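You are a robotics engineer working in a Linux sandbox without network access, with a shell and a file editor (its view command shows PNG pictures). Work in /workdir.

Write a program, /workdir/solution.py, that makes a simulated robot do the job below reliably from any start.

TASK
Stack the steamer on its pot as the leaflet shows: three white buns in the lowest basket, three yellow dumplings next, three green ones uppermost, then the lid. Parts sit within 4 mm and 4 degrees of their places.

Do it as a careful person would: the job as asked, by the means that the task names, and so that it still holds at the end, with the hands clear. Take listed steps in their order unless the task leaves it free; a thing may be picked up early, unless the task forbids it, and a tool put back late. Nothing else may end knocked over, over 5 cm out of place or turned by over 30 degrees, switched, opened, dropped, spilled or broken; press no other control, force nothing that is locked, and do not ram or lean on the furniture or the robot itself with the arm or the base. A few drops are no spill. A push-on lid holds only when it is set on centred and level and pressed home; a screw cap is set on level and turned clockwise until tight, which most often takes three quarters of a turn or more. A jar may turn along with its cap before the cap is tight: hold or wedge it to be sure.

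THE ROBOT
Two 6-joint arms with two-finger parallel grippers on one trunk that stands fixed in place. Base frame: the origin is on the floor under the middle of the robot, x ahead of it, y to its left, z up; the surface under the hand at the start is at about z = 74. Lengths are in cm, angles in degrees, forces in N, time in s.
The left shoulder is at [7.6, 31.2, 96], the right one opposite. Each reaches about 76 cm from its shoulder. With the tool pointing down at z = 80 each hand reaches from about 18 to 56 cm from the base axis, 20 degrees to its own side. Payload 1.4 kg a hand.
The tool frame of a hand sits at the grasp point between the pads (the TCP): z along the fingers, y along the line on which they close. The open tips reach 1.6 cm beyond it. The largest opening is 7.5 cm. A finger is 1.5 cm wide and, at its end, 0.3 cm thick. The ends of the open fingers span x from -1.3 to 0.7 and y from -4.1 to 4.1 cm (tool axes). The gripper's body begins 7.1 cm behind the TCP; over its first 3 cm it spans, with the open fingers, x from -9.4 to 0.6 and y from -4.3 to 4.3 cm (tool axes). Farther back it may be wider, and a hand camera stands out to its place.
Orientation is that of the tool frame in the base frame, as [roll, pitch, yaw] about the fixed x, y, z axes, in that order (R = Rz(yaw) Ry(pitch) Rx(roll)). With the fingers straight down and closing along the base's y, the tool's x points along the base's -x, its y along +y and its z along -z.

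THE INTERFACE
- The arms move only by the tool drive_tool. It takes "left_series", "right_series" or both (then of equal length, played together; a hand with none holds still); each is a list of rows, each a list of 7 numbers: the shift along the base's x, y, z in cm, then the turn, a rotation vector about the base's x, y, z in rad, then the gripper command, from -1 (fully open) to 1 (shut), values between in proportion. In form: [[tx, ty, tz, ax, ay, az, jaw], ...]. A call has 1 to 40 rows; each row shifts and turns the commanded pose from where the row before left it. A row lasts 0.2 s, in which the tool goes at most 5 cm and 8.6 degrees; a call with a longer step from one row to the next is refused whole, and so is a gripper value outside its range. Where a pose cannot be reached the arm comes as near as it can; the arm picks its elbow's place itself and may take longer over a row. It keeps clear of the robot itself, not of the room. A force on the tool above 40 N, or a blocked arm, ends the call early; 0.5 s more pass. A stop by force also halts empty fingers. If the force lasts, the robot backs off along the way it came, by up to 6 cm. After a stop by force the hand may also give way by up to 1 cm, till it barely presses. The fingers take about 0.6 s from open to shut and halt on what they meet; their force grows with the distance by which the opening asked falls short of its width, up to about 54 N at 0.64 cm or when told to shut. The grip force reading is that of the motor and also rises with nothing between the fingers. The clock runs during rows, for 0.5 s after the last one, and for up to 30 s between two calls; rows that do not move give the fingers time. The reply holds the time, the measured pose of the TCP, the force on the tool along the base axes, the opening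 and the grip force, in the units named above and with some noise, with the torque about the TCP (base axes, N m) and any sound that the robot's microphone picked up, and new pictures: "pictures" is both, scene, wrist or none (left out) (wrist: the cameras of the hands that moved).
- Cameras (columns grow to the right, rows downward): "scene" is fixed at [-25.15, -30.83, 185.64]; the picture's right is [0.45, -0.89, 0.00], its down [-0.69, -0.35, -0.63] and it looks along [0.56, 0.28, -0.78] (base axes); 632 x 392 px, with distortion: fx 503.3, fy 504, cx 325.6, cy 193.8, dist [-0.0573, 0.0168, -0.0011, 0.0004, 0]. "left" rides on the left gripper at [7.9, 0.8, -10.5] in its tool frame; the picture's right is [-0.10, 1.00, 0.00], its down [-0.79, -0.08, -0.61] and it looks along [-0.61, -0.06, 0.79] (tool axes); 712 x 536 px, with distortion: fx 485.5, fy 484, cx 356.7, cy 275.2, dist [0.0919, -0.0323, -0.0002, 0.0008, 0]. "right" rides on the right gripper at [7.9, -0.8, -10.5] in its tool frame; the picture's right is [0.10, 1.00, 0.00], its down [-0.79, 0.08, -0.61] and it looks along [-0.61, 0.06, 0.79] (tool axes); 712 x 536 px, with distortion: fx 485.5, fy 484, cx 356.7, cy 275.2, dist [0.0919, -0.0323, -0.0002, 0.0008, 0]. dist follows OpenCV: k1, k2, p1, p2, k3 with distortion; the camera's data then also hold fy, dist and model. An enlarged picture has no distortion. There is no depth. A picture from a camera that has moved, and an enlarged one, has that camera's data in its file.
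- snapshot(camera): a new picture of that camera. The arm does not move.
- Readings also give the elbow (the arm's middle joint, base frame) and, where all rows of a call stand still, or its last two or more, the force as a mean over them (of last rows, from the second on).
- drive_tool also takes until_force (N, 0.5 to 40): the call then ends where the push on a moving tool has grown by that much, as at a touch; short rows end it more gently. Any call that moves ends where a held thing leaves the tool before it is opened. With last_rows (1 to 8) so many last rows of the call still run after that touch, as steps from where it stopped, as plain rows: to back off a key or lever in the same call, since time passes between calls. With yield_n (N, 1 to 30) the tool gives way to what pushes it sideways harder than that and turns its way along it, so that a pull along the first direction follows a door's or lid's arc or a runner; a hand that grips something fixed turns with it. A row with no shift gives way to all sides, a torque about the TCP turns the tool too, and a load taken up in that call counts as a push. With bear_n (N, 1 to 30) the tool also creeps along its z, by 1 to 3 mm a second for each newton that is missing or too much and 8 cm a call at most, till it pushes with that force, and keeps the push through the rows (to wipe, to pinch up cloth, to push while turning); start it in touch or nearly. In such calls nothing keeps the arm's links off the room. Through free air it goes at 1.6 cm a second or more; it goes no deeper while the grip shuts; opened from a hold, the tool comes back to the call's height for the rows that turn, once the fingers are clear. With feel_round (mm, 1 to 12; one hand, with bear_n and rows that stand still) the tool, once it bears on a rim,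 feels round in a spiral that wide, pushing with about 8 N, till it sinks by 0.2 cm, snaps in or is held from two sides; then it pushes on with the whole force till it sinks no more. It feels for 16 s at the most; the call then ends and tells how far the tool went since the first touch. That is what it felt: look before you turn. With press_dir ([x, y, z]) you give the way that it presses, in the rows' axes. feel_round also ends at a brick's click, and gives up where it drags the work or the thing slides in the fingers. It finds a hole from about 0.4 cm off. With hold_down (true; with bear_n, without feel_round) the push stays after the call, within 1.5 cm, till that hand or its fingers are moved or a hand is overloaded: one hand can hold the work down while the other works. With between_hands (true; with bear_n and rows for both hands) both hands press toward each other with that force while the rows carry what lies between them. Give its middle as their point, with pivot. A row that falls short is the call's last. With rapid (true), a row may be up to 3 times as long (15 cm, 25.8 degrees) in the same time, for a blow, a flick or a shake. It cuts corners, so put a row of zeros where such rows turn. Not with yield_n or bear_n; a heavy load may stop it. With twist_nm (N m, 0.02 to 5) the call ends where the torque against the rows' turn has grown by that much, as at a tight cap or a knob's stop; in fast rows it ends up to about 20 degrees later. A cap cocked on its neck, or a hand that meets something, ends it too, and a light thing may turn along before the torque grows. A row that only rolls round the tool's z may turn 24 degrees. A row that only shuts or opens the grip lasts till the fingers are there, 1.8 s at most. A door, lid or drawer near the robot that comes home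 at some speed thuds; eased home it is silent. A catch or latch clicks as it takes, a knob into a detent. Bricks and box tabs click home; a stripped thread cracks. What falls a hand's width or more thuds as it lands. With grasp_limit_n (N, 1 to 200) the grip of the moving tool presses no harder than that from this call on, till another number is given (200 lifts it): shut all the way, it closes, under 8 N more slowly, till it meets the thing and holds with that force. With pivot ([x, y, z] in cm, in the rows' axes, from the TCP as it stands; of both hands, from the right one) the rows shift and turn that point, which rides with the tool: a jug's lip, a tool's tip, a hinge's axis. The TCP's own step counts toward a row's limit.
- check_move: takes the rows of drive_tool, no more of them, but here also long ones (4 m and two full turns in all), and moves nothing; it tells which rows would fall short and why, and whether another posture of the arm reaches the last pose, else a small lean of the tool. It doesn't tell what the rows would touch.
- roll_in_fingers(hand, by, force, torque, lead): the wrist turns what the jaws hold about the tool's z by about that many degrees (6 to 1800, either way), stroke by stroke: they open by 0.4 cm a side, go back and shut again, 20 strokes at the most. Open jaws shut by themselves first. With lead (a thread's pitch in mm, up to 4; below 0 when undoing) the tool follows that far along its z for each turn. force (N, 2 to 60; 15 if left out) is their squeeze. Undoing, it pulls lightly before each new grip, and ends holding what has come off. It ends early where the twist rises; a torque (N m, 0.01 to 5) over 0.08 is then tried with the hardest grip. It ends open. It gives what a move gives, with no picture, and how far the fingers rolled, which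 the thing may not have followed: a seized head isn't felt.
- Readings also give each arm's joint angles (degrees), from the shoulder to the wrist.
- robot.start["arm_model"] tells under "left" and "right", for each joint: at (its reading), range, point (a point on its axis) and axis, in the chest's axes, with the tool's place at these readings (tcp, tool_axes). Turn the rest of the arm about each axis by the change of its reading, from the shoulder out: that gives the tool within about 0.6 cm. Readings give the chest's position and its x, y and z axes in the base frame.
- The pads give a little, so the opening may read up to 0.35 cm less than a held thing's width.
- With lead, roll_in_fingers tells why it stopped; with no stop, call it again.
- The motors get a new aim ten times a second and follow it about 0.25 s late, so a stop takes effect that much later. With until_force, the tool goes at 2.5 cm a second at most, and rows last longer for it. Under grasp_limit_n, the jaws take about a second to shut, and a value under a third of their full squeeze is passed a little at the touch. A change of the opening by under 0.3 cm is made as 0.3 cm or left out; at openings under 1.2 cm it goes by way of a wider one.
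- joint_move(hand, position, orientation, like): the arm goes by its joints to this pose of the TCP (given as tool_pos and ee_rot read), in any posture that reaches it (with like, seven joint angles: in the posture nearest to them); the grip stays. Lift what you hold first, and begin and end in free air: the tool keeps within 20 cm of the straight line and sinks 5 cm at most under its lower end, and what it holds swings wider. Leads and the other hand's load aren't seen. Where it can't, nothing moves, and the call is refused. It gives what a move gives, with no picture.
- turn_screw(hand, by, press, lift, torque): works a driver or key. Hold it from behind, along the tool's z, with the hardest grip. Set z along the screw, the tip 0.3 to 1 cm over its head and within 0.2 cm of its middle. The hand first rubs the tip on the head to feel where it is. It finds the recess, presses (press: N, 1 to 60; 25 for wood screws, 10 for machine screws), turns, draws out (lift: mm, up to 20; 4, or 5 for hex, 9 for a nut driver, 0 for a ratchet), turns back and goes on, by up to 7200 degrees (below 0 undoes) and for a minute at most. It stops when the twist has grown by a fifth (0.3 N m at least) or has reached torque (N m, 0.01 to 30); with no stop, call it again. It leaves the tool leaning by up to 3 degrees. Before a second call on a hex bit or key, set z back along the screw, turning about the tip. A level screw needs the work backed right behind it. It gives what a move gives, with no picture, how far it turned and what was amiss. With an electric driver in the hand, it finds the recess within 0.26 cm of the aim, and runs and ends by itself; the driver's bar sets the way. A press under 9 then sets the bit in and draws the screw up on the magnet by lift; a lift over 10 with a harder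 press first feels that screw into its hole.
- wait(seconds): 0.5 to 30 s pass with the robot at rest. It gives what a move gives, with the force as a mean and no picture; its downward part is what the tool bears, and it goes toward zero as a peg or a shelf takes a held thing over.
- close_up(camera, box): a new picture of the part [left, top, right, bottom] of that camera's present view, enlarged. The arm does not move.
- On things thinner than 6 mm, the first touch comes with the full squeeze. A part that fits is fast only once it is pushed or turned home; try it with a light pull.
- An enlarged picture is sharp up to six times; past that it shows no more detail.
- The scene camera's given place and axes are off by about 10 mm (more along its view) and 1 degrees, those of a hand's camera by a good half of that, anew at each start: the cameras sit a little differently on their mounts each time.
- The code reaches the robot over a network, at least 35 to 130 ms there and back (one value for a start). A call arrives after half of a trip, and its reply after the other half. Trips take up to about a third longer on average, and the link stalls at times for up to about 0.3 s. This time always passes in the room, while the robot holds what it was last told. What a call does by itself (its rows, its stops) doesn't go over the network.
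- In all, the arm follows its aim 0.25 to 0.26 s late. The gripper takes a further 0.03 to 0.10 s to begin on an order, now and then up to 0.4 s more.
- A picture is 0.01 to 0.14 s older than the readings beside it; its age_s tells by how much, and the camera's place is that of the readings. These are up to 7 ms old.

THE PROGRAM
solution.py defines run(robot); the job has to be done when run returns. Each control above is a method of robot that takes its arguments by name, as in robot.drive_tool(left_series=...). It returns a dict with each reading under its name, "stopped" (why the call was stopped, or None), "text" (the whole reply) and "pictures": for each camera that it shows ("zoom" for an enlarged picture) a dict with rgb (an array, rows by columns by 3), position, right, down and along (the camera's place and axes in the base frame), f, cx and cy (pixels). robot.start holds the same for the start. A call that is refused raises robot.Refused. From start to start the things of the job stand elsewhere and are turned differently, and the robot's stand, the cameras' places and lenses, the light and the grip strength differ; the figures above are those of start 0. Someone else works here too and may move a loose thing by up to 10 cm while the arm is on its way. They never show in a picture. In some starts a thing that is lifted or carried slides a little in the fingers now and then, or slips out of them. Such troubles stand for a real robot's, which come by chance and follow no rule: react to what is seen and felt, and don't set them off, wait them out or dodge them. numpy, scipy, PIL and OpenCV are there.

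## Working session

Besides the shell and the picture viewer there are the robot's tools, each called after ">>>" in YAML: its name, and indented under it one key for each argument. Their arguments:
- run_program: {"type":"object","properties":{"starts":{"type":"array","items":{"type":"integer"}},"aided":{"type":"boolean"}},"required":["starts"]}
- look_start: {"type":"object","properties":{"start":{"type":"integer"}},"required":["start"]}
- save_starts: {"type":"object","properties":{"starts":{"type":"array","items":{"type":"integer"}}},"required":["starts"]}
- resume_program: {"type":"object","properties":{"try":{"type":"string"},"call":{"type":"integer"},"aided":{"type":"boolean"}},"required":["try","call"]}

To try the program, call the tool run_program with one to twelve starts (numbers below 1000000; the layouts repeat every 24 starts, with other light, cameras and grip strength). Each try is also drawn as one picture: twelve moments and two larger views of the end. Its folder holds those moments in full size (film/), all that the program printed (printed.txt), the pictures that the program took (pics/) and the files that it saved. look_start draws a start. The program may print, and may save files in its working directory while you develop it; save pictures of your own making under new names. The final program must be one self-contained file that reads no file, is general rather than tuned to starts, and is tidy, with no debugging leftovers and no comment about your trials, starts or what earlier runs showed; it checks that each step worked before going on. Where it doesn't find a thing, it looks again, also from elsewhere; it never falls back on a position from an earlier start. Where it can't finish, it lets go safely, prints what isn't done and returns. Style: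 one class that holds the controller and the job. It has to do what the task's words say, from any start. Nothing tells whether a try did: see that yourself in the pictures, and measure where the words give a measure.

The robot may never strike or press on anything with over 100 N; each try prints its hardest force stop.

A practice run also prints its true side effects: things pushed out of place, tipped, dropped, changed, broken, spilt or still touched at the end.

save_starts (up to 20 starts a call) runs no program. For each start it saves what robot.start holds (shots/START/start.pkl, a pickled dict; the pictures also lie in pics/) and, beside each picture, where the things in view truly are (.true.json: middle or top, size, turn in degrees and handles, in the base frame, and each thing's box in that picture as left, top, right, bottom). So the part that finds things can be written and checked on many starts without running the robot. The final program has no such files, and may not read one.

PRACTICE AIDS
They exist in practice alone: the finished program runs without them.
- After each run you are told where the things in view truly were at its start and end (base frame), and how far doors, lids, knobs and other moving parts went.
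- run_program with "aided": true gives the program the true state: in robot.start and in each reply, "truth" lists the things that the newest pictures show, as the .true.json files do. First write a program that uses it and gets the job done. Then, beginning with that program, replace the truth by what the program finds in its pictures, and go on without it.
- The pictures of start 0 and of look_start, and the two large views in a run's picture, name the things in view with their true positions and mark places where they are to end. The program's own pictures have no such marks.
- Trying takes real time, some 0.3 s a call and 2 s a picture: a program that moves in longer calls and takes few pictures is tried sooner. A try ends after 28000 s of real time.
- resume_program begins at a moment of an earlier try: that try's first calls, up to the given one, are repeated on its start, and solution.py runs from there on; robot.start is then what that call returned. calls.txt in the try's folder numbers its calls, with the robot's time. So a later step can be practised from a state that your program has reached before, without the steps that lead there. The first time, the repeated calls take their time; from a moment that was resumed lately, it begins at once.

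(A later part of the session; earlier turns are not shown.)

```bash
cd /workdir; cat src/c_find.py src/d_plan.py
```

```text
    # ------------------------------------------------------------ finding things
    def find_board(self):
        """The dumplings stand in two rows along the middle of their board."""
        places = np.array([self.place(thing)[:2] for thing in self.things if thing.kind in LAYERS], np.float32)
        centre, (first, second), angle = cv2.minAreaRect(places)
        self.board = frame((*centre, BOARD_TOP), (angle + 90 * (first < second)) * UP)

    def beyond_board(self, points):
        return (abs(apply(inv(self.board), points)[..., :2]) - BOARD_SIZE / 2).max(-1)

    def free_places(self, kind, centre=None, reach=np.inf):
        """Places where a part could stand: on the table, the board or the slats of an open basket."""
        x, y = grid(*(np.arange(*span, 0.35) for span in WORK_AREA))
        places = np.c_[x, y, np.full(len(x), TABLE)]
        if centre is not None:
            places = places[norm(places[:, :2] - centre[:2], axis=1) < reach]
        if kind in LAYERS:
            places[:, 2] = BOARD_TOP if self.board is None else np.where(self.beyond_board(places) < 0, BOARD_TOP, TABLE)
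        radius = SHAPES[kind].radius
        free = np.ones(len(places), bool)
        for thing in sorted(self.things, key=lambda t: self.place(t)[2]):
            apart = norm(places[:, :2] - self.place(thing)[:2], axis=1)
            free &= apart > 0.85 * (radius + SHAPES[thing.kind].radius)
            if kind in LAYERS and thing.kind == "basket":
                within = apart < WALL - 0.85 * radius
                places[within, 2] = self.place(thing)[2] + FLOOR
                free |= within
        return places[free]

    def search(self, kind, views, places):
        """How well a part at each of these places fits the views, by its colour and its outline."""
        shape = SHAPES[kind]
        spots = np.vstack([radius * level(np.arange(0, 360, 60.0)) + height * UP for radius, height in shape.spots])
        tinted, tint_count, edges, edge_count = np.zeros((4, len(places)))
        in_range = []
        for view in views:
            points = apply(inv(view.pose), places[:, None] + spots)
            pixels = project(view, points)
            clear = (lookup(view.clear, pixels) > 0) & (points[..., 2] > 8) & (points[..., 2] < 55)
            tinted += (clear & lookup(view.tints[shape.tint], pixels)).sum(1)
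            tint_count += clear.sum(1)
            in_range.append(clear.sum(1) >= 3)
        colour = tinted / np.maximum(tint_count, 6)
        cells = np.round(places / (6, 6, 0.5)) @ (1e6, 1e3, 1)
        for cell in np.unique(cells[colour > 0.4]):
            members = np.flatnonzero((cells == cell) & (colour > 0.4))
            for view, near in zip(views, in_range):
                some = members[near[members]]
                if len(some):
                    poses = inv(view.pose) @ frame(places[some])
                    points, tangents = self.visible(view, kind, inv(view.pose) @ frame(places[some].mean(0)))
                    every = 1 if kind in LAYERS else 3
                    total, shown = edge_score(view, view.coarse, poses, points[::every], tangents[::every])
                    edges[some] += total
                    edge_count[some] += shown
        return edges / (edge_count + 8) * np.minimum(0.4 + 0.8 * colour, 1)

    def discover(self, kind, views, count, centre=None, reach=np.inf):
        """Add up to count parts of a kind that the views show, and return them."""
        places = self.free_places(kind, centre, reach)
        scores = self.search(kind, views, places)
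        found = []
        for _ in range(count + 3):
            if len(found) == count or scores.max(initial=0) < 0.5:
                break
            place = places[scores.argmax()]
            before = self.state.copy(), self.covariance.copy()
            thing = self.add(kind, place)
            votes = []
            for view in views:
                self.enter(view)
                votes.append(self.match(view, thing))
            print("discover", kind, place, round(scores.max(), 2), votes.count(True), votes.count(False))  # DEV
            good = votes.count(True) > votes.count(False)
            if good:
                found.append(thing)
            else:
                self.things.remove(thing)
                self.state, self.covariance = before
            scores[norm(places - place, axis=1) < (1.7 * SHAPES[kind].radius if good else 1.2)] = 0
        return found

    def read_slats(self, view, basket):
        """Learn the way in which a basket's slats run: along it, the shade of its floor changes least."""
        x, y = np.meshgrid(*[np.arange(-6.2, 6.21, 0.1)] * 2)
        pose = inv(self.camera(view.hand)) @ self.pose(basket)
        points = np.c_[x.ravel(), y.ravel(), np.full(x.size, FLOOR)]
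        pixels = project(view, apply(pose, points))
        shown = self.unhidden(view, apply(self.pose(basket), points)) & (lookup(view.clear, pixels) > 0)
        shown = cv2.erode((shown.reshape(x.shape) & (np.hypot(x, y) < 6.2)).astype(np.float32), np.ones((7, 7)))
        if shown.sum() < 1200:
            return
        floor = cv2.remap(view.soft.mean(2), pixels.reshape(*x.shape, 2).astype(np.float32), None, cv2.INTER_LINEAR)
        usual = cv2.GaussianBlur(floor * shown, (0, 0), 5) / (cv2.GaussianBlur(shown, (0, 0), 5) + 1e-6)
        shade, points = (floor - usual)[shown > 0], points[shown.ravel() > 0]

        def explained(angle):
            strips = (points @ level(angle + 90) * 10 + 70).astype(int)
            return (np.bincount(strips, shade) ** 2 / (np.bincount(strips) + 3)).sum() / (shade @ shade + 1e-9)

        angles = max(np.arange(0, 180, 2.0), key=explained) + np.arange(-3, 3.1, 0.5)
        shares = np.array([explained(angle) for angle in angles])
        weights = np.maximum(shares - 0.9 * shares.max(), 0) + 1e-9
        doubt = 0.5 + 1000 / shown.sum()
        view.slats = getattr(view, "slats", []) + [(basket, weights @ angles / weights.sum(), shares.max(), shown.sum())]  # DEV
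        if shares.max() > 0.45:
            surprise = wrap(weights @ angles / weights.sum() - basket.slats, 180)
            gain = 1 / (1 + doubt / max(basket.slats_doubt, (surprise / 3) ** 2))
            basket.slats, basket.slats_doubt = basket.slats + gain * surprise, gain * doubt

    def slat_bearing(self, basket):
        return bearing(self.pose(basket)[:3, :3] @ level(basket.slats))

    def read_handles(self, views, pot):
        """The bearing of the pot's handles, taken so that the pot's back is away from the robot."""
        shares = np.linspace(0.1, 0.9, 4)[:, None, None]
        wire = (HANDLE[:-1] + shares * np.diff(HANDLE, axis=0)).reshape(-1, 2)
        wire = np.c_[np.vstack([wire, -wire]), np.full(2 * len(wire), HANDLE_HEIGHT)]
        tangents = np.tile(unit(np.pad(np.diff(HANDLE, axis=0), ((0, 0), (0, 1)))), (8, 1))
        angles = bearing(self.place(pot)) + np.arange(0, 180, 1.0)
        scores = np.zeros(len(angles))
        for view in views:
            self.enter(view)
            if self.match(view, pot):
                for i, angle in enumerate(angles):
                    pose = inv(self.camera(view.hand)) @ frame(self.place(pot), angle * UP)
                    eye = inv(pose)[:3, 3]
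                    keep = ~blocks("pot", wire, eye)
                    for side in (-1, 1):
                        edge = wire + side * HANDLE_WIRE * unit(np.cross(tangents, eye - wire))
                        scores[i] += edge_score(view, view.fine, pose[None], edge[keep], tangents[keep])[0][0]
        near = (scores.argmax() + np.arange(-3, 4)) % len(angles)
        weights = scores[near] - scores[near].min() + 1e-9
        return angles[scores.argmax()] + weights @ np.arange(-3, 4) / weights.sum()

    # ------------------------------------------------------------ planning
    def solve(self, hand, poses):
        """The joint readings at which the tool truly has these poses, and the room to the limits."""
        aim = poses
        for _ in range(4):
            joints, room = inverse(hand, aim)
            aim = poses @ inv(self.tool(hand, joints=joints)) @ forward(hand, joints)
        return joints, room

    def reach(self, hand, pose):
        joints, room = self.solve(hand, pose)
        if room < -0.25:
            raise Setback(f"the {hand} hand does not reach {pose[:3, 3].round(1)}")
        return joints

    def over(self, hand, pose, height):
        """Tool poses a height above others, tipped up as far as the arm's stretch needs."""
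        lacking = 0.8 - self.solve(hand, above(hand, pose, height))[1] if height else 0
        return above(hand, pose, height, np.clip(5 * lacking, 0, 3 * height))

    def arm_balls(self, hand, joints):
        """Balls that cover an arm with its fingers and its load."""
        centres, radii = self.bulk(hand, joints)
        points = [(x, y, z) for x, z in ((0, 0), (-1, -3), (-1, -6), (-4, -5)) for y in (-3, 0, 3)]
        load = self.arms[hand].load
        if load:
            points = np.vstack([points, apply(self.own_pose(load), surface(load.kind)[::2])])
        return np.vstack([centres, apply(self.tool(hand, joints=joints), points)]), np.r_[radii, [1.8] * len(points)]

    def clearance(self, hand, joints, opening, skip=None, load=None, other=()):
        """For each row of joints, the least gap between the arm and the room.

        skip is a thing to leave out, load one that rides in the hand, other rows of the other arm's joints.
        """
        points = np.vstack([finger(side, opening) for side in (-1, 1)])
        if load:
            points = np.vstack([points, apply(self.own_pose(load), surface(load.kind))])
        centres, radii = self.bulk(hand, joints)
        radii = np.r_[np.zeros(len(points)), radii + 0.2]
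        points = np.concatenate([apply(self.tool(hand, joints=joints), points), centres], 1)
        height = points[..., 2]
        gaps = np.minimum(height - TABLE, np.maximum(points[..., 0] - TRUNK_FRONT, height - TRUNK_TOP))
        if self.board is not None:
            gaps = np.minimum(gaps, np.maximum(self.beyond_board(points), height - BOARD_TOP))
        if self.leaflet is not None:
            local = apply(inv(self.leaflet), points)
            before = local[..., 1] + LEAFLET_LEAN * local[..., 2]
            gaps = np.minimum(gaps, np.max([before, height - LEAFLET_TOP, abs(local[..., 0]) - 32], 0))
        for thing in self.things:
            if thing is not skip and not thing.hand:
                near = abs(points - self.place(thing)).max(-1) < SHAPES[thing.kind].radius + 9
                gaps[near] = np.minimum(gaps[near], distance(thing.kind, apply(inv(self.pose(thing)), points[near])))
        balls = [(centres, sizes + ARM_MARGIN) for centres, sizes in (self.arm_balls(OTHER[hand], j) for j in other)]
        if self.base.thing:
            wire = np.c_[np.vstack([HANDLE, -HANDLE]), np.full(2 * len(HANDLE), HANDLE_HEIGHT)]
            balls.append((apply(frame(self.place(self.base.thing), self.handles * UP), wire), np.full(len(wire), 0.8)))
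        for centres, sizes in balls:
            near = np.all((points > centres.min(0) - 12) & (points < centres.max(0) + 12), -1)
            gaps[near] = np.minimum(gaps[near], (cdist(points[near], centres) - sizes).min(1))
        return (gaps - radii).min(1)

    def rate(self, hand, poses, opening, lift, skip=None):
        """How good tool poses are to come down to from lift above: by their gaps and by the arm's room."""
        gap, room = np.full((2, len(poses)), np.inf)
        some = np.flatnonzero(inverse(hand, poses)[1] > -4)
        for share in (0, 0.3, 1):
            for rows in np.array_split(some, len(some) // 400 + 1) if len(some) else ():
                joints, spare = self.solve(hand, self.over(hand, poses[rows], share * lift))
                room[rows] = np.minimum(room[rows], spare)
                if (spare > 0).any():
                    rows, joints = rows[spare > 0], joints[spare > 0]
                    gap[rows] = np.minimum(gap[rows], self.clearance(hand, joints, opening, skip))
            some = some[(room[some] > 0) & (gap[some] > -0.1)]
        merit = np.full(len(poses), -np.inf)
        merit[some] = np.interp(gap[some], (-0.1, 0.5, 2), (-0.6, 0.7, 1.4)) + 0.25 * np.minimum(room[some], 1.2)
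        return merit

    def rate_slot(self, hand, slot, poses, skip=None):
        """Rate tool poses at a slot, each at its best height for letting go: (merits, heights)."""
        drops = np.array(DROPS if slot.kind in LAYERS else [0])
        opening = HOLDS[slot.kind].loose
        merits = np.array([self.rate(hand, frame(drop * UP) @ poses, opening, slot.lift, skip) - 0.9 * drop
                           for drop in drops])
        return merits.max(0), drops[merits.argmax(0)]

    def plan_round(self, hand, thing, slot):
        """The best hold of a dumpling or the lid. It keeps its tilt and roll, but may be turned on the way.

        A roll lifts one finger over the rim of the basket.
        """
        headings, loose = np.arange(0, 360, 6.0), HOLDS[thing.kind].loose
        tilt, roll = grid(np.arange(18, 62, 3.0), np.arange(-24, 25, 8.0) if thing.kind in LAYERS else [0])
        grips = body_grip(thing.kind, headings, tilt[:, None], roll[:, None])
        put = self.rate_slot(hand, slot, (self.slot_pose(slot) @ grips).reshape(-1, 4, 4), thing)[0]
        put = put.reshape(len(tilt), -1) - (0.03 if thing.kind == "shumai" else 0.008) * abs(roll[:, None])
        some = np.argsort(-put.max(1))[:30]
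        grips, put, tilt = grips[some], put[some], tilt[some]
        plans = []
        for opening, bonus in ((loose + 1.8, 0.1), (loose + 0.9, 0), (loose + 0.2, -0.3)):
            pick = self.rate(hand, (self.pose(thing) @ grips).reshape(-1, 4, 4), opening, self.lift_for(thing), thing)
            pick = pick.reshape(put.shape) + bonus
            merit = np.minimum(pick.max(1), put.max(1)) + 0.3 * (pick.max(1) + put.max(1)) - 0.004 * tilt
            i = merit.argmax()
            plans.append(Record(hand=hand, merit=merit[i], opening=opening, grip=grips[i, pick[i].argmax()],
                                tipping=np.eye(4), end=self.slot_pose(slot) @ grips[i, put[i].argmax()]))
        return max(plans, key=lambda plan: plan.merit)

    def plan_basket(self, hand, thing, slot):
        """The best hold of a basket's wall, from which its slats can be turned along the pot's handles.

        A far basket is pinched with the hand leaning toward the robot, which tips it up into the hold.
        """
        heading, tilt, side = grid(np.arange(0, 360, 6.0), np.arange(12, 62, 4.0), (-1, 1))
        grips = wall_grip(heading, tilt, side)
        slats = self.handles + wrap(self.slat_bearing(thing) - self.handles, 180) - bearing(self.pose(thing)[:3, 0])
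        ends = self.slot_pose(slot) @ spin(2, -slats) @ grips
        fits = self.rate_slot(hand, slot, ends, thing)[0].reshape(60, -1)
        rows = np.arange(60)
        choices = np.array([fits[(rows + k) % 60] - 0.1 * abs(wrap(k, 30)) - (k % 30 > 0) - (k > 0) for k in rows])
        put, turns = choices.max(0).ravel(), 6.0 * choices.argmax(0).ravel()
        plans = []
        for lean in (0, 8, 16, 24, 32, 40):
            pivot = frame(grips[:, :3, 3])
            tipping = pivot @ frame(turn=-lean * side[:, None] * level(heading)) @ inv(pivot)
            pick = np.full(len(put), -np.inf)
            some = np.isfinite(put)
            pick[some] = self.rate(hand, self.pose(thing) @ (tipping @ grips)[some], 4.0, self.lift_for(thing))
            merit = np.minimum(pick, put) + 0.3 * (pick + put) - 0.03 * lean - 0.006 * tilt
            i = merit.argmax()
            plans.append(Record(hand=hand, merit=merit[i], opening=4.0, grip=tipping[i] @ grips[i], tipping=tipping[i],
                                end=self.slot_pose(slot) @ spin(2, turns[i] - slats) @ grips[i]))
            if merit[i] > 1.8:
                break
        return max(plans, key=lambda plan: plan.merit)

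    def plan(self, thing, slot):
        """The best plan of both hands; the nearer one is preferred."""
        planner = self.plan_basket if thing.kind == "basket" else self.plan_round
        plans = [planner(hand, thing, slot) for hand in HANDS]
        return max(plans, key=lambda plan: plan.merit - 0.02 * norm(self.place(thing) - shoulder(plan.hand)))

    def plan_setting(self, thing, slot):
        """The best pose, relative to its slot, in which to let go of a held thing. A dumpling may be tipped."""
        turns = np.arange(0, 360, 3.0)
        cost = 0.002 * abs(wrap(self.handles + turns - bearing(self.pose(thing)[:3, 0])))
        if thing.kind == "basket":
            cost = 0.03 * abs(wrap(turns, 180)) + 2 * (abs(wrap(turns, 180)) > 1)
            turns = turns - thing.slats
        tips = [np.eye(4), *frame(0.15 * UP, 6 * level(np.arange(0, 360, 60)))] if thing.kind in LAYERS else [np.eye(4)]
        best = (-np.inf, None)
        for i, tip in enumerate(tips):
            settings = spin(2, turns) @ tip
            poses = self.slot_pose(slot) @ settings @ inv(self.own_pose(thing))
            merits, drops = self.rate_slot(thing.hand, slot, poses)
            merits -= cost + 0.4 * (i > 0)
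            k = merits.argmax()
            best = max(best, (merits[k], frame(drops[k] * UP) @ settings[k]), key=lambda choice: choice[0])
            if best[0] > 0.6:
                break
        print("   setting merit %.2f" % best[0], best[1] is not None and step(np.eye(4), best[1]).round(2), "held", step(np.eye(4), self.own_pose(thing)).round(2))  # DEV
        if best[1] is None:
            raise Setback(f"the {thing.kind} cannot be set down as it is held")
        return best[1]

    def route(self, hand, goal):
        """Joint waypoints to a goal: straight if that is clear, else over the lowest clear arc."""
        start = self.posture[hand].joints

        def gaps(rows):
            return self.clearance(hand, rows, self.posture[hand].opening, load=self.arms[hand].load,
                                  other=[self.posture[OTHER[hand]].joints])

        def raised(joints, height, back):
            pose = forward(hand, joints)
            place = pose[:3, 3] - back * level(joints[0]) + max(height - pose[2, 3], 0) * UP
            poses = frame(place, -np.outer(np.arange(0, 42, 3), level(joints[0] + 90))) @ frame(-pose[:3, 3]) @ pose
            options, room = inverse(hand, poses)
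            return options[np.argmax(room > 0.2)] if (room > 0.2).any() else joints

        ends, at_ends = forward(hand, np.array([start, goal]))[:, :3, 3], gaps(np.array([start, goal]))
        if at_ends[1] < 0:
            raise Setback(f"no room for the {hand} hand at {ends[1].round(1)}")
        arcs = sorted(((rise, *backs) for rise in (-9, 0, 2, 4, 7, 11, 16, 22) for backs in
                       ((0, 0), (0, 7), (7, 0), (7, 7), (14, 14))), key=lambda arc: arc[0] + 0.4 * sum(arc[1:]))
        fair = []
        for rise, first, last in arcs:
            height = ends[:, 2].max() + rise if rise >= 0 else 0
            path = np.array([start, raised(start, height, first), raised(goal, height, last), goal])
            rows = np.vstack([np.linspace(a, b, int(abs(b - a).max() / 1.2) + 2) for a, b in zip(path, path[1:])])
            away = norm(forward(hand, rows)[:, None, :3, 3] - ends, axis=2)
            wanted, found = np.minimum((at_ends - 0.25 + 0.2 * away).min(1), 2.2), gaps(rows)
            spare = (found - wanted).min()
            if spare >= 0 and self.is_allowed(hand, rows):
                print("   route", hand[0], rise, first, last, "ends", at_ends.round(1), "least %.1f" % found.min())  # DEV
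                return path[1:]
            if spare < 0 and (found > np.minimum(wanted, 1.2) - 0.2).all():
                fair.append((spare, path, rows))
        for _, path, rows in sorted(fair, key=lambda choice: -choice[0])[:3]:
            if self.is_allowed(hand, rows):
                print("   route fair", hand[0], round(_, 2), "ends", at_ends.round(1), "least %.1f" % gaps(rows).min())  # DEV
                return path[1:]
        raise Setback(f"no clear way for the {hand} hand")

    def is_allowed(self, hand, joints):
        """Whether the robot itself would let the tool follow these rows of joints."""
        joints = joints[np.linspace(0, len(joints) - 1, 30).astype(int)]
        poses = forward(hand, np.vstack([self.arms[hand].aim, joints[1:]]))
        text = self.robot.check_move(**self.series(hand, step(poses[:-1], poses[1:])))["text"]
        if "short by" in text: print("CHECK", text[:300])  # DEV
        return "short by" not in text

    def viewpoint(self, hand, target, steepness, busy=(), unlike=()):
        """Joints from which a hand's camera has a good view of a place, clear of the other arm's poses."""
        heading, slant, span, roll = grid(bearing(target - shoulder(hand)) + np.arange(-72, 73, 12.0),
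                                          steepness + np.arange(-35, 15, 7.0), (25, 29, 33, 38, 44),
                                          np.arange(-120, 121, 30.0))
        sights = tool_pose(target, heading, 90 - slant) @ frame(-np.outer(span, UP), np.outer(roll, UP))
        lens, poses = sights[:, :3, 3], sights @ spin(1, VIEW_LEAD) @ frame(-self.mount(hand)[:3, 3])
        joints, room = self.solve(hand, poses)
        merit = (-abs(slant - steepness) / 8 - abs(span - 28) / 8 - abs(joints[:, 4:]).sum(1) / 200
                 - abs(joints - self.posture[hand].joints).max(1) / 200)
        for used in unlike:
            merit -= 3 * (norm(lens - used, axis=1) < 12)
        some = np.flatnonzero((room > 0.8) & (poses[:, 2, 3] > TABLE + 12) & (slant > 10))
        some = some[np.argsort(-merit[some])[:600]]
        if len(some):
            other = [self.posture[OTHER[hand]].joints, *busy]
            merit = merit[some] + 3 * np.minimum(self.clearance(hand, joints[some], FULL_OPENING, other=other) - 3, 0)
            for row in busy or other:
                centres, radii = self.arm_balls(OTHER[hand], row)
                for spot in target + 6 * level(np.arange(0, 360, 45.0)):
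                    along = np.maximum(unit(lens[some] - spot) @ (centres - spot).T, 0)
                    hit = (norm(centres - spot, axis=1) ** 2 - along ** 2 < radii ** 2).any(1)
                    merit -= 0.4 * hit / max(len(busy), 1)
            k = some[merit.argmax()]; print("   viewpoint", hand[0], "merit %.1f" % merit.max(), "heading %.0f" % heading[k], "slant", slant[k], "span", span[k], "roll", roll[k])  # DEV
            if merit.max() > -7:
                return joints[some[merit.argmax()]]
        raise Setback(f"the {hand} camera has no view of {target.round(1)}")
```

```bash
cd /workdir; cat src/e_move.py src/z_dev.py
```

```text
    # ------------------------------------------------------------ moving
    def take_in(self, reply, hand=None, path=()):
        """Note a reply's readings. The slack in a joint's gear follows the way that it last went."""
        posture = {}
        for name in HANDS:
            joints, slack = self.read_joints(reply, name), self.posture[name].slack
            stops = [self.posture[name].joints, *(path[:-1] if name == hand else ()), joints]
            for change in np.diff(stops, axis=0):
                slack = np.clip(slack - change / BACKLASH, -1, 1)
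            posture[name] = Record(joints=joints, slack=slack, opening=reply[name + "_gripper_width"])
        self.assume(posture)

    def series(self, hand, rows):
        jaw = self.arms[hand].jaw
        return {hand + "_series": [[*row[:3].tolist(), *np.radians(row[3:]).tolist(), jaw] for row in rows]}

    def play(self, hand, rows, path=(), **options):
        """Send rows to a hand. Whatever ends them early is a setback."""
        for first in range(0, len(rows), 40):
            reply = self.robot.drive_tool(**self.series(hand, rows[first:first + 40]), **options)
            self.take_in(reply, hand, path)
            short = reply["stopped"] or "short by" in reply["text"]
            if short: print("SHORT", self.robot.n, reply["stopped"], [l for l in reply["text"].split("\n") if "short by" in l])  # DEV
            if self.has_lost_load(hand):
                thing, self.arms[hand].load = self.arms[hand].load, None
                self.realign(hand, reply)
                self.lose(thing)
                raise Setback(f"the {thing.kind} slipped out of the {hand} hand")
            if short:
                self.realign(hand, reply)
                raise Setback(f"the {hand} hand was stopped")

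    def realign(self, hand, reply):
        """After a call that ended early, give the arm a known aim again, at which it stays where it is."""
        joints = self.posture[hand].joints
        self.arms[hand].aim = joints + self.lag(hand, joints, np.zeros(6))
        pose = forward(hand, self.arms[hand].aim)
        angles = Rotation.from_matrix(pose[:3, :3]).as_euler("xyz", degrees=True)
        with suppress(self.robot.Refused):
            self.take_in(self.robot.joint_move(hand=hand, position=pose[:3, 3].tolist(), orientation=angles.tolist(),
                                               like=list(reply[hand + "_joint angles"])))

    def has_lost_load(self, hand):
        load = self.arms[hand].load
        return bool(load) and self.posture[hand].opening < 0.55 * HOLDS[load.kind].width

    def lag(self, hand, joints, way):
        """How far each joint's aim must lie beyond it for it to move that way (0: to stay put)."""
        arm = self.arms[hand]
        own, load = weight_torques(hand, joints), np.zeros(6)
        if arm.load:
            centre = apply(self.own_pose(arm.load), [2 * UP])[0]
            load = weight_torques(hand, joints, [(6, centre, HOLDS[arm.load.kind].mass)])
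        friction = FRICTION + DRAG * abs(own + load) + arm.extra_lag[(way > 0).astype(int), np.arange(6)]
        return way * friction - DROOP * own - GIVE * load

    def learn_lag(self, hand, way):
        """Explain where the joints that moved have stopped: by a drift of the commanded pose, else by friction."""
        arm, joints = self.arms[hand], self.posture[hand].joints
        surprise = abs(way) * np.clip(arm.aim - joints - self.lag(hand, joints, way), -3, 3)
        drifts = inv(step(forward(hand, arm.aim), forward(hand, arm.aim + 0.01 * np.eye(6))).T / 0.01) * DRIFT
        felt = drifts * abs(way)[:, None]
        drift = drifts @ felt.T @ np.linalg.solve(felt @ felt.T + 0.3 ** 2 * np.eye(6), surprise)
        arm.aim = arm.aim - drift
        arm.extra_lag[(way > 0).astype(int), np.arange(6)] += 0.25 * np.clip(way * (surprise - drift), -0.6, 0.6)

    def drive(self, hand, path, pace):
        """Follow joint waypoints at pace (cm a row). Each joint's aim leads it by its lag."""
        arm = self.arms[hand]
        start = joints = self.posture[hand].joints
        aims = [arm.aim]
        for goal in path:
            way = np.sign(goal - joints) * (abs(goal - joints) > 0.03)
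            if way.any():
                ahead, needed = aims[-1] - joints, self.lag(hand, goal, way)
                stuck = (abs(goal - joints) < 1) & (way * (ahead - needed) > 0) & (abs(ahead - needed) < 1.5)
                taut = joints + np.where(stuck, ahead, self.lag(hand, joints, 0.85 * way))
                aims += self.subdivide(hand, aims[-1], taut, 4.5, ease=False)
                aims += self.subdivide(hand, taut, goal + np.where(stuck, ahead, needed), pace, ease=True)
                start, joints = joints, goal
        if len(aims) > 1:
            poses = forward(hand, np.array(aims + aims[-1:]))
            arm.aim = aims[-1]
            self.play(hand, step(poses[:-1], poses[1:]), path)
            moved = self.posture[hand].joints - start
            self.learn_lag(hand, np.sign(moved) * (abs(moved) > (0.25 if len(path) == 1 else 1.5)))

    @staticmethod
    def subdivide(hand, start, end, pace, ease):
        """Aims from start to end, one a row."""
        shares = np.linspace(0, 1, 41)
        poses = forward(hand, start + shares[:, None] * (end - start))
        steps = step(poses[:-1], poses[1:])
        rows = np.r_[0, np.cumsum(np.maximum(norm(steps[:, :3], axis=1), norm(steps[:, 3:], axis=1) / 1.8))] / pace
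        times = np.linspace(0, 1, int(rows[-1] * (1.5 if ease else 1)) + 2)[1:]
        if ease:
            times = times ** 2 * (3 - 2 * times)
        return [start + share * (end - start) for share in np.interp(times * rows[-1], rows, shares)]

    def travel(self, hand, joints):
        """Go a long way. If the other arm is in the way and free, it is parked first."""
        try:
            path = self.route(hand, joints)
        except Setback:
            if self.arms[OTHER[hand]].load:
                raise
            self.park(OTHER[hand])
            path = self.route(hand, joints)
        self.drive(hand, path, 2.5 if self.arms[hand].load else 4.0)

    def park(self, hand):
        self.drive(hand, self.route(hand, inverse(hand, tool_pose(*PARKED[hand]))[0]), 4.0)

    def slide(self, hand, *poses):
        """Go a short way, slowly and straight."""
        self.drive(hand, self.solve(hand, np.array(poses))[0], 0.8)

    def sunk(self, hand, goal, point):
        """The joints at which the shoulder alone has lowered a point of the tool to the height of its goal."""
        joints = self.posture[hand].joints
        for _ in range(2):
            heights = apply(self.tool(hand, joints=joints + np.outer((0, 1), SHOULDER_LIFT)), [point])[:, 0, 2]
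            joints = joints + SHOULDER_LIFT * (apply(goal, [point])[0, 2] - heights[0]) / (heights[1] - heights[0])
        return joints

    def settle(self, hand, goal, tolerance, point=(0, 0, 0), tries=6, hovering=False):
        """Trim a point of the tool onto its goal, or, hovering, to where the shoulder will lower it onto it.

        Shoulder and elbow move in jerks, so they are used last.
        """
        for _ in range(tries):
            joints = self.sunk(hand, goal, point) if hovering else self.posture[hand].joints
            poses = self.tool(hand, joints=joints + 0.1 * np.eye(7, 6, -1)) @ frame(point)
            error = step(poses[0], goal @ frame(point)) / tolerance
            if abs(error).max() < 1:
                return True
            for used in ((1, hovering, 0, 1, 1, 1), (1, 1, 0, 1, 1, 1), (1, 1, 1, 1, 1, 1)):
                slopes = step(poses[0], poses[1:]).T / 0.1 / np.array(tolerance)[:, None] * used
                change = np.linalg.solve(slopes.T @ slopes + 0.05 * np.eye(6), slopes.T @ error)
                if abs(error - slopes @ change).max() < 0.7:
                    break
            change[abs(slopes * change).max(0) < 0.3] = 0
            change *= min(1, 5 / (abs(change).max() + 1e-9))
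            if hovering and abs(change[1]) < 0.4:
                change[1] = 0
            self.drive(hand, [self.posture[hand].joints + change], 0.6)
        return False

    def open(self, hand, opening):
        self.arms[hand].jaw = max(1 - 2 * opening / FULL_OPENING, -1.0)
        self.arms[hand].load = None
        self.play(hand, np.zeros((3, 6)))

    def close(self, hand, kind):
        """Shut the fingers with a limited force, on a soft thing from close by. Returns the width at which they halt."""
        if kind in LAYERS:
            self.open(hand, HOLDS[kind].loose)
        self.arms[hand].jaw = 1.0
        for _ in range(6):
            before = self.posture[hand].opening
            self.play(hand, np.zeros((1, 6)), grasp_limit_n=HOLDS[kind].force)
            if before - self.posture[hand].opening < 0.04:
                break
        return self.posture[hand].opening

    def look(self, hand):
        self.take_in(self.robot.wait(seconds=0.5))
        return self.study(self.develop(hand, self.robot.snapshot(camera=hand)["pictures"][hand]))



# ======================================================================== DEV
import pickle, time, traceback
np.set_printoptions(precision=2, suppress=True, linewidth=190)
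KIND = {'steamer pot': 'pot', 'steamer basket': 'basket', 'steamer lid': 'lid', 'pork bun': 'bun', 'shumai dumpling': 'shumai', 'cabbage dumpling': 'green'}
LOG = open('dev.log', 'w')
def log(*a):
    print(*a, file=LOG, flush=True)
_print = print
def print(*a, **k):
    _print(*a, **{'file': LOG, 'flush': True, **k})
def overlay(v):
    im = v.rgb[..., ::-1].copy()
    cs, _ = cv2.findContours(v.clear, cv2.RETR_LIST, cv2.CHAIN_APPROX_SIMPLE); cv2.drawContours(im, cs, -1, (255, 128, 0), 1)
    for th, sup, odd, n, px, f in getattr(v, 'log', []):
        for u, k in zip(px, f): cv2.circle(im, tuple((u * 16).astype(int).tolist()), 14, (0, 0, 255) if k else (255, 0, 255), -1, cv2.LINE_AA, 4)
        cv2.putText(im, '%s %.2f %.0f' % (th.kind[:2], sup, odd), tuple((px.mean(0) - (35, 0)).astype(int).tolist()), 0, .5, (255, 0, 0) if sup > .55 and odd < 40 else (0, 255, 255), 2)
    return im
EV = []
def pack(S, x):
    if isinstance(x, list): return [pack(S, y) for y in x]
    if isinstance(x, dict): return {k: pack(S, y) for k, y in x.items()}
    if isinstance(x, Record):
        if hasattr(x, 'soft'): return ('view', x.n)
        if hasattr(x, 'part'): return ('thing', x.id)
        if hasattr(x, 'below'): return ('slot', [i for i, o in enumerate(S.slots) if o is x][0])
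        return ('record', dict(x.__dict__))
    return x
def op(name):
    def method(self, *a):
        self.depth += 1; packed = [pack(self, x) for x in a] if self.depth == 1 else None
        try: return getattr(Show, name)(self, *a)
        finally:
            self.depth -= 1
            if not self.depth: EV.append(('op', self.robot.n, name, packed, None if name == 'assume' else {t.id: (t.kind, self.place(t), t.hand) for t in self.things}))
    return method
class Spy:
    def __init__(s, robot):
        s.r = robot; s.start = robot.start; s.Refused = robot.Refused; s.n = 0; s.truth = None; s.clock = 0; s.last = robot.start
    def __getattr__(s, name):
        def call(**k):
            r = getattr(s.r, name)(**k); s.n += 1
            if name == 'snapshot': s.truth = r.get('truth')
            if r.get('truth'): EV.append(('truth', s.n, name, [(KIND.get(t['name'], t['name']), *t['centre'], t.get('yaw', 0), t.get('tilt', 0)) for t in r['truth']]))
            if 'left_grip_force' in r: EV.append(('feel', s.n, r['clock'], {h: (r[h + '_gripper_width'], r[h + '_grip_force'], *r[h + '_wrist_force']) for h in HANDS}))
            if r.get('stopped') or 'heard' in r.get('text', '').lower() or 'sound' in r.get('text', '').lower(): print('EVENT', s.n, r.get('stopped'), [l for l in r['text'].split('\n') if 'sound' in l.lower() or 'heard' in l.lower()])
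            if 'clock' in r: s.clock = r['clock']; s.last = r
            return r
        return call
class Show(Steamer):
    shots = 0; moves = []; depth = 0; ids = 0
    def add(self, *a):
        t = super().add(*a); self.ids += 1; t.id = self.ids; return t
    pot = property(lambda self: self.base.thing)
    def develop(self, hand, picture):
        v = super().develop(hand, picture); v.rgb = np.asarray(picture['rgb']); v.truth = self.robot.truth; v.n = self.robot.n
        EV.append(('view', v.n, hand, {k: x for k, x in picture.items() if k != 'rgb'})); return v
    def true_of(self, v, th):
        c = [t for t in v.truth or [] if KIND.get(t['name']) == th.kind]
        mid = apply(self.pose(th), [(0, 0, SHAPES[th.kind].height / 2)])[0]
        if not c: return None, mid
        t = min(c, key=lambda t: norm(np.array(t['centre']) - mid - getattr(self, 'gauge', 0)))
        return (t if norm(np.array(t['centre']) - mid) < 6 else None), mid
    def study(self, v):
        v.log = []
        super().study(v)
        if self.pot is not None:
            im = overlay(v); cv2.imwrite('v%03d.jpg' % v.n, im, [cv2.IMWRITE_JPEG_QUALITY, 85])
            s = []
            t, mid = self.true_of(v, self.pot)
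            if t: self.gauge = np.array(t['centre']) - mid
            for th, sup, odd, n, px, f in v.log:
                x = '%s%s %.2f/%.0f' % (th.kind[:2], '*' if th.hand else '', sup, odd) + ('' if any(th is o for o in v.seen) else ' MISS')
                t, mid = self.true_of(v, th)
                if t and (th.hand or norm(mid[:2] - self.place(self.pot)[:2]) < 8 or norm(mid - self.tool(v.hand)[:3, 3]) < 10):
                    x += ' e%s tl%.0f/%s' % ((mid + getattr(self, 'gauge', 0) - t['centre']).round(2), np.degrees(np.arccos(min(1, self.pose(th)[2, 2]))), t['tilt'])
                    s.append(x)
                elif 'MISS' in x or not v.truth and th.hand: s.append(x)
            for b, ang, share, cnt in getattr(v, 'slats', []):
                t, mid = self.true_of(v, b)
                rd = bearing(self.pose(b)[:3, :3] @ level(ang))
                s.append('sl%s %.1f sh%.2f n%d est %.1f' % ('*' if b.hand else '', wrap(rd - (t['yaw'] if t else self.handles), 180), share, cnt, wrap(self.slat_bearing(b) - (t['yaw'] if t else self.handles), 180)))
            v.slats = []
            print('   look', v.n, v.hand[0], 't%.0f' % self.robot.clock, len(v.seen), '|', ' | '.join(s))
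        return v
    def drive(self, hand, path, pace):
        q0 = self.posture[hand].joints; a0 = self.arms[hand].aim
        super().drive(hand, path, pace)
        self.moves.append(dict(hand=hand, q0=q0, a0=a0, path=np.array(path), q=self.posture[hand].joints, aim=self.arms[hand].aim, n=self.robot.n, load=self.arms[hand].load and self.arms[hand].load.kind, held=self.arms[hand].load and self.own_pose(self.arms[hand].load)))
    def settle(self, hand, goal, tolerance, point=(0, 0, 0), **k):
        def err(): return step(self.tool(hand, joints=self.sunk(hand, goal, point) if k.get('hovering') else None) @ frame(point), goal @ frame(point))
        n = self.robot.n; e0 = err()
        ok = super().settle(hand, goal, tolerance, point, **k)
        print('   settle' + 'H' * k.get('hovering', 0), self.robot.n, ok, self.robot.n - n, e0, '->', err())
        return ok
    def take_pot(self, views):
        super().take_pot(views); print('handles %.1f' % self.handles)
class Dev(Show):
    def is_right(self, slot):
        return super().is_right(slot) or NO_MENDING
NO_MENDING = True
for name in ('assume', 'study', 'take_stock', 'take_pot', 'find_board', 'discover', 'take_up', 'hand_over', 'loosen', 'lose'): setattr(Dev, name, op(name))
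def run(robot):
    S = Dev(Spy(robot)); t0 = time.process_time()
    try:
        EXPERIMENT(S) if 'EXPERIMENT' in globals() else S.run()
    except Exception:
        print(traceback.format_exc()); _print(traceback.format_exc()[-600:])
    pickle.dump(S.moves, open('moves.pkl', 'wb'))
    start = {k: x for k, x in robot.start.items() if k != 'pictures'}; start['pictures'] = {c: {k: x for k, x in p.items() if k != 'rgb'} for c, p in robot.start['pictures'].items()}
    pickle.dump((start, EV), open('events.pkl', 'wb'))
    print('END', S.robot.n, S.robot.clock)
    _print('calls', S.robot.n, 'clock', S.robot.clock, 'cpu %.0f' % (time.process_time() - t0))
```

```bash
cd /workdir; cat src/f_job.py
```

```text
    # ------------------------------------------------------------ surveying
    def survey(self):
        """Look over the table from both sides, learn the arms' errors and find all parts."""
        views = []
        for hand in HANDS:
            self.drive(hand, [inverse(hand, tool_pose(*PARKED[hand]))[0]], 4.0)
        for hand in HANDS:
            for pose in SURVEY[hand]:
                self.drive(hand, [inverse(hand, tool_pose(*pose))[0]], 4.0)
                views.append(self.look(hand))
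            self.drive(hand, [inverse(hand, tool_pose(*PARKED[hand]))[0]], 4.0)
        self.take_stock(views)
        self.take_pot(views if self.of_kind("pot") else self.seek("pot"))
        self.recover()
        self.find_board()
        self.homes = [(thing.kind, self.place(thing)) for thing in self.things if thing.kind != "pot"]

    def take_stock(self, views):
        now = self.posture
        for hand in HANDS:
            self.learn_fingertips([view for view in views if view.hand == hand])
        self.rough_in(views)
        self.covariance *= 3
        for hand in HANDS:
            self.learn_fingertips([view for view in views if view.hand == hand])
        for view in views:
            self.enter(view)
        for kind, count in PARTS.items():
            self.discover(kind, views, count)
        for view in views:
            self.study(view)
        self.assume(now)

    def take_pot(self, views):
        """Make the pot that these views show the base of the stack."""
        self.base.thing, now = self.of_kind("pot")[0], self.posture
        self.handles = self.read_handles(views, self.base.thing)
        self.leaflet = frame(self.place(self.base.thing), self.handles * UP) @ frame((0, -LEAFLET_BEHIND, 0))
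        self.assume(now)

    def of_kind(self, kind):
        return [thing for thing in self.things if thing.kind == kind]

    def lose(self, thing):
        """Strike off a thing that is not where it was thought to be."""
        self.last_places[thing.kind] = self.place(thing)
        self.things.remove(thing)
        for slot in (self.base, *self.slots):
            if slot.thing is thing:
                slot.thing = None

    def seek(self, kind):
        """Look for a missing part: round the place where it was, then all over the table. Returns the views."""
        targets = [(np.array([x, y, TABLE]), np.inf) for x, y in SEARCH_PLACES]
        if kind in self.last_places:
            place = self.last_places.pop(kind)
            below = [self.place(t)[2] for t in self.things if norm((self.place(t) - place)[:2]) < WALL]
            targets[:0] = [(np.array([*place[:2], max(below, default=TABLE) + 2]), 16)] * 3
        views = []
        for target, reach in targets:
            last = views[-1].hand if views else None
            hand = min(HANDS, key=lambda name: norm(target - shoulder(name)) + 15 * (name == last))
            try:
                self.travel(hand, self.viewpoint(hand, target, 60, unlike=[view.pose[:3, 3] for view in views]))
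            except Setback as setback:
                print(setback)
                continue
            views.append(self.look(hand))
            now = self.posture
            found = len(views) > 1 and self.discover(kind, views, PARTS[kind] - len(self.of_kind(kind)), target, reach)
            for view in views if found else ():
                self.study(view)
            self.assume(now)
            if found:
                return views
        raise Setback(f"a {kind} is not to be found")

    # ------------------------------------------------------------ the leaflet
    def lay_out(self):
        """The leaflet's steps, each a list of slots to fill."""
        def slot(kind, below, offset=(0, 0, 0)):
            lift = 5.8 if kind in LAYERS else FOOT + 3.0
            self.slots.append(Record(kind=kind, below=below, offset=offset, lift=lift, thing=None, tries=0))
            return self.slots[-1]

        steps, below = [], self.base
        for kind in LAYERS:
            below = slot("basket", below)
            steps += [[below], [slot(kind, below, RING * level(angle)) for angle in (-90, 30, 150)]]
        return steps + [[slot("lid", below)]]

    def slot_places(self, slot):
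        """Where a slot's part belongs, as told by the part below it and as told by the pot."""
        below = slot.below.thing
        middle = self.place(below) + (FLOOR if slot.kind in LAYERS else SHAPES[below.kind].height - FOOT) * UP
        turn = wrap(self.slat_bearing(below) - self.handles, 180) if below.kind == "basket" else 0
        bases = frame([middle, (*self.place(self.base.thing)[:2], middle[2])], np.outer(self.handles + np.r_[turn, 0], UP))
        return apply(bases, [slot.offset])[:, 0]

    def slot_pose(self, slot):
        """The pose to aim at: between the two places, as far as the play of a seat allows."""
        near, far = self.slot_places(slot)
        return frame(near + unit(far - near) * min(0.5 * norm(far - near), 0.12), self.handles * UP)

    def misfit(self, slot):
        """How far a slot's part is off: sideways, in height, in tilt and in the turn of its slats."""
        pose = self.pose(slot.thing)
        off = pose[:3, 3] - self.slot_places(slot)
        turn = wrap(self.slat_bearing(slot.thing) - self.handles, 180) if slot.kind == "basket" else 0
        return np.array([norm(off[:, :2], axis=1).max(), abs(off[0, 2]), np.degrees(norm(pose[:2, 2])), abs(turn)])

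    def is_right(self, slot):
        """Whether a placed part is to stay. The limits widen with each new try."""
        limits = np.array(SOFT_LIMITS if slot.kind in LAYERS else LIMITS)
        return (self.misfit(slot) < limits * (0.9 + 0.1 * slot.tries)).all()

    # ------------------------------------------------------------ picking and placing
    def lift_for(self, thing):
        """How far above its grip the hand must be to clear a thing, and the basket that it may lie in."""
        within = any(norm((self.place(thing) - self.place(basket))[:2]) < WALL for basket in self.of_kind("basket"))
        return 5.8 if within and thing.kind in LAYERS else LIFT

    def confirm(self, hand, thing):
        """Look whether a thing and its loose neighbours are still where they were."""
        self.look(hand)
        for other in self.things:
            loose = other is thing or not (self.is_placed(other) or self.riders(other))
            if loose and other.misses and norm(self.place(other) - self.place(thing)) < 15:
                self.lose(other)
                raise Setback(f"a {other.kind} is no longer where it was")

    def inspect(self, thing, hands):
        """Measure how a thing lies in the hand, where it may have slid."""
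        self.loosen(thing, CARRIED)
        seen = [thing in self.look(hand).seen for hand in hands]
        if thing.misses and not any(seen):
            raise Setback(f"the {thing.kind} is not seen in the {thing.hand} hand")

    def pick(self, thing, plan):
        hand, lift, hold = plan.hand, self.lift_for(thing), HOLDS[thing.kind]

        def goal(height):
            return self.over(hand, self.pose(thing) @ plan.grip, height)

        self.open(hand, plan.opening)
        self.travel(hand, self.reach(hand, goal(lift)))
        thing.misses = 0
        self.confirm(hand, thing)
        self.settle(hand, goal(lift), ROUGH, tries=3)
        self.arms[hand].retreat = lift
        self.slide(hand, goal(0.9))
        self.confirm(hand, thing)
        self.settle(hand, goal(0), GRASPING, hovering=True)
        self.settle(hand, goal(0), GRASPING)
        if norm(step(self.tool(hand), goal(0))[:3]) > 0.6:
            raise Setback(f"the {hand} hand does not get to the {thing.kind}")
        width = self.close(hand, thing.kind)
        print("closed", thing.kind, width, step(self.tool(hand), goal(0)).round(2))  # DEV
        if abs(width - hold.width) > 0.45:
            self.open(hand, plan.opening)
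            self.loosen(thing, NUDGED)
            raise Setback(f"the fingers missed the {thing.kind}")
        self.take_up(thing, plan)
        if thing.kind in LAYERS:
            self.look(hand)
        self.withdraw(hand)

    def take_up(self, thing, plan):
        """Hand a thing over to the fingers, which have drawn it to their middle."""
        arm = self.arms[plan.hand]
        for slot in self.slots:
            if slot.thing is thing:
                slot.thing = None
        held = inv(self.tool(plan.hand)) @ self.pose(thing) @ plan.tipping
        held[1, 3] -= (held @ inv(plan.tipping) @ plan.grip)[1, 3]
        self.reset(thing, held, SLID if thing.kind == "basket" else (0.08, 0.05, 0.08, 2, 2), plan.hand)
        thing.slats_doubt += 4 ** 2
        arm.load = thing
        if thing.kind in LAYERS:
            depth = np.r_[0.06 * (inv(held) @ self.mount(plan.hand))[:3, 3], 0, 0, 0]
            self.forget(arm.errors["illusion"], np.diag(ARM_ERRORS["illusion"][1]) ** 2 + np.outer(depth, depth))

    def put(self, thing, slot, post):
        """Carry the held thing to its slot and let go there, while the other hand watches from its post."""
        hand, observer = thing.hand, OTHER[thing.hand]

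        def goal(height):
            return self.over(hand, self.slot_pose(slot) @ setting @ inv(self.own_pose(thing)), height)

        def settle(height, tolerance, **options):
            return self.settle(hand, goal(height), tolerance, self.own_pose(thing)[:3, 3], **options)

        def lower(height):
            sunk = self.sunk(hand, frame(height * UP) @ goal(0), self.own_pose(thing)[:3, 3])
            self.drive(hand, [sunk], 0.3)

        setting = self.plan_setting(thing, slot)
        for _ in range(3):
            self.travel(hand, self.reach(hand, goal(slot.lift + 0.5)))
            if abs(self.posture[observer].joints - post).max() > 5:
                self.travel(observer, post)
            self.inspect(thing, (hand, observer))
            if slot.below.thing.misses > 1:
                raise Setback(f"the {slot.below.kind} is no longer where it was")
            setting = self.plan_setting(thing, slot)
            if norm(step(self.tool(hand), goal(slot.lift))) < 10:
                break
        settle(slot.lift, ROUGH)
        self.arms[hand].retreat = slot.lift
        if thing.kind in LAYERS:
            self.slide(hand, goal(1.0))
            settle(0, AIMING, hovering=True)
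            lower(0)
            settle(0, SETTING, tries=3)
        else:
            for _ in range(4):
                self.slide(hand, goal(FOOT + 0.8))
                self.inspect(thing, (observer,))
                setting = self.plan_setting(thing, slot)
                settle(0, SEATING, hovering=True)
                lower(-0.3)
                self.inspect(thing, (observer,))
                error = step(self.slot_pose(slot), self.pose(thing))
                turn = wrap(self.slat_bearing(thing) - self.handles, 180) if thing.kind == "basket" else 0
                print("seated?", error.round(2), round(turn, 1))  # DEV
                if error[2] < 0.3 and norm(error[:2]) < 0.2 and abs(turn) < 1.5:
                    break
        self.release(hand, self.slot_pose(slot)[2, 3], slot)

    def release(self, hand, height, slot=None):
        """Let go of what a hand holds, which then rests at a height, and draw the hand away."""
        thing = self.arms[hand].load
        self.hand_over(thing, height, slot)
        self.open(hand, HOLDS[thing.kind].loose)
        self.withdraw(hand)

    def hand_over(self, thing, height, slot):
        self.leave(thing, height, (0.15, 0.15, 0.03, 0.5, 0.5) if thing.kind in LAYERS else (0.2, 0.2, 0.25, 2, 2))
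        thing.slats_doubt += 2 ** 2
        if slot:
            slot.thing = thing
            slot.tries += 1
            self.loosen(slot.below.thing, (0.04, 0.04, 0, 0, 0))

    def withdraw(self, hand):
        """Take the hand up out of what it is in. Empty fingers are first drawn back along their length."""
        arm = self.arms[hand]
        height, arm.retreat = arm.retreat, 0
        if height and arm.load:
            self.slide(hand, self.over(hand, self.tool(hand), height))
        elif height:
            back = self.tool(hand) @ frame((0, 0, -1.5))
            self.slide(hand, self.over(hand, back, 1.2), self.over(hand, back, height))

    def put_aside(self, hand):
        """Set what a hand holds down on a free place where such a part has stood."""
        thing = self.arms[hand].load
        homes = [place for kind, place in self.homes if (kind in LAYERS) == (thing.kind in LAYERS) and all(
            norm((self.place(other) - place)[:2]) > 0.97 * (SHAPES[other.kind].radius + SHAPES[thing.kind].radius)
            for other in self.things if other is not thing)]
        places = frame(np.reshape(homes, (-1, 1, 3)), np.outer(np.arange(0, 360, 10), UP)).reshape(-1, 4, 4)
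        poses = frame(0.25 * UP) @ places @ inv(self.own_pose(thing))
        merits = self.rate(hand, poses, HOLDS[thing.kind].loose, LIFT)
        if not np.isfinite(merits).any():
            raise Setback(f"there is no place to set the {thing.kind} down")
        best = merits.argmax()
        self.travel(hand, self.reach(hand, self.over(hand, poses[best], LIFT)))
        self.arms[hand].retreat = LIFT
        self.slide(hand, self.over(hand, poses[best], 0.8))
        self.settle(hand, poses[best], SETTING)
        self.release(hand, places[best, 2, 3])
        self.loosen(thing, NUDGED)

    # ------------------------------------------------------------ the job
    def choose(self, slot):
        """The part for a slot, and the plan for it. One that has strayed into the basket comes first."""
        free = [slot.thing] if slot.thing else [t for t in self.of_kind(slot.kind) if not self.is_placed(t)]
        strays = [thing for thing in free if norm((self.place(thing) - self.place(self.base.thing))[:2]) < WALL]
        options = []
        for thing in sorted(strays or free, key=lambda t: -self.place(t)[1]):
            plan = self.plan(thing, slot)
            options.append((plan.merit, thing, plan))
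            print("plan", thing.kind, self.place(thing).round(1), plan.hand, round(plan.merit, 2), round(plan.opening, 1),  # DEV
                  "tilt", np.degrees(np.arccos(-plan.end[2, 2])).round(), "incline", np.degrees(np.arcsin(plan.end[2, 1])).round(), "lean", norm(step(np.eye(4), plan.tipping)[3:]).round(),  # DEV
                  "heads", bearing((self.pose(thing) @ plan.grip)[:3, 2]).round(), bearing(plan.end[:3, 2]).round())  # DEV
            if plan.merit > 0.8:
                break
        merit, thing, plan = max(options, key=lambda option: option[0])
        if not np.isfinite(merit):
            raise Setback(f"no hold was found for a {slot.kind}")
        return thing, plan

    def fill(self, slot):
        self.recover()
        thing, plan = self.choose(slot)
        hand, observer = plan.hand, OTHER[plan.hand]
        busy = [self.solve(hand, self.over(hand, plan.end, height))[0] for height in (0, slot.lift + 0.5)]
        target = self.place(slot.below.thing) + 7 * UP
        post = self.viewpoint(observer, target, 22 if slot.kind in LAYERS else 50, busy)
        if abs(self.posture[observer].joints - post).max() > 5:
            self.travel(observer, post)
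        self.pick(thing, plan)
        self.put(thing, slot, post)

    def review(self, slots):
        """Look at the parts of a step with both cameras, until each has been seen twice."""
        things = [slot.thing for slot in slots]
        target = np.mean([self.place(thing) for thing in things], 0) + 3 * UP
        hands = sorted(HANDS, key=lambda hand: norm(self.tool(hand)[:3, 3] - target))
        views = []
        for hand in hands * 2:
            with suppress(Setback):
                steepness = 70 if slots[0].kind in LAYERS else 55
                self.travel(hand, self.viewpoint(hand, target, steepness, unlike=[view.pose[:3, 3] for view in views]))
                views.append(self.look(hand))
            sightings = [sum(thing in view.seen for view in views) for thing in things]
            if min(sightings) >= 2:
                break
        for slot in slots: print("reviewed", slot.kind, self.misfit(slot).round(2), sightings)  # DEV
        for thing, count in zip(things, sightings):
            if not count:
                if thing.misses:
                    self.lose(thing)
                raise Setback(f"the {thing.kind} is not seen at its place")

    def free_hands(self):
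        for hand in HANDS:
            self.withdraw(hand)
            if self.arms[hand].load:
                self.put_aside(hand)

    def recover(self):
        """Get ready for a pick: the hands are free, and all parts are known."""
        self.free_hands()
        for thing in list(self.things):
            if thing.misses > 1 and not self.is_placed(thing) and not self.riders(thing):
                self.lose(thing)
        for kind, count in PARTS.items():
            while len(self.of_kind(kind)) < count:
                views = self.seek(kind)
                if kind == "pot":
                    self.take_pot(views)

    def complete(self, slots):
        """Do one step of the leaflet, and mend it until it is right."""
        for _ in range(8 + 2 * len(slots)):
            try:
                for slot in slots:
                    if not slot.thing:
                        self.fill(slot)
                self.free_hands()
                self.review(slots)
                wrong = [slot for slot in slots if not self.is_right(slot)]
                if not wrong:
                    return
                for slot in wrong:
                    self.fill(slot)
            except Setback as setback:
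                print(setback)
        raise Setback(f"the step with the {slots[0].kind} did not succeed")

    def run(self):
        steps = self.lay_out()
        try:
            self.survey()
            for slots in steps:
                self.complete(slots)
        except (Setback, self.robot.Refused) as trouble:
            print("Stopped:", trouble)
        try:
            self.free_hands()
            for hand in HANDS:
                self.travel(hand, inverse(hand, tool_pose(*PARKED[hand]))[0])
        except (Setback, self.robot.Refused) as trouble:
            print("The hands are not parked:", trouble)
        undone = [slot.kind for slot in self.slots if not slot.thing or (self.misfit(slot) > TASK_LIMITS).any()]
        print("Not in place: " + ", ".join(undone) if undone else "The steamer is stacked.")


def run(robot):
    Steamer(robot).run()
```

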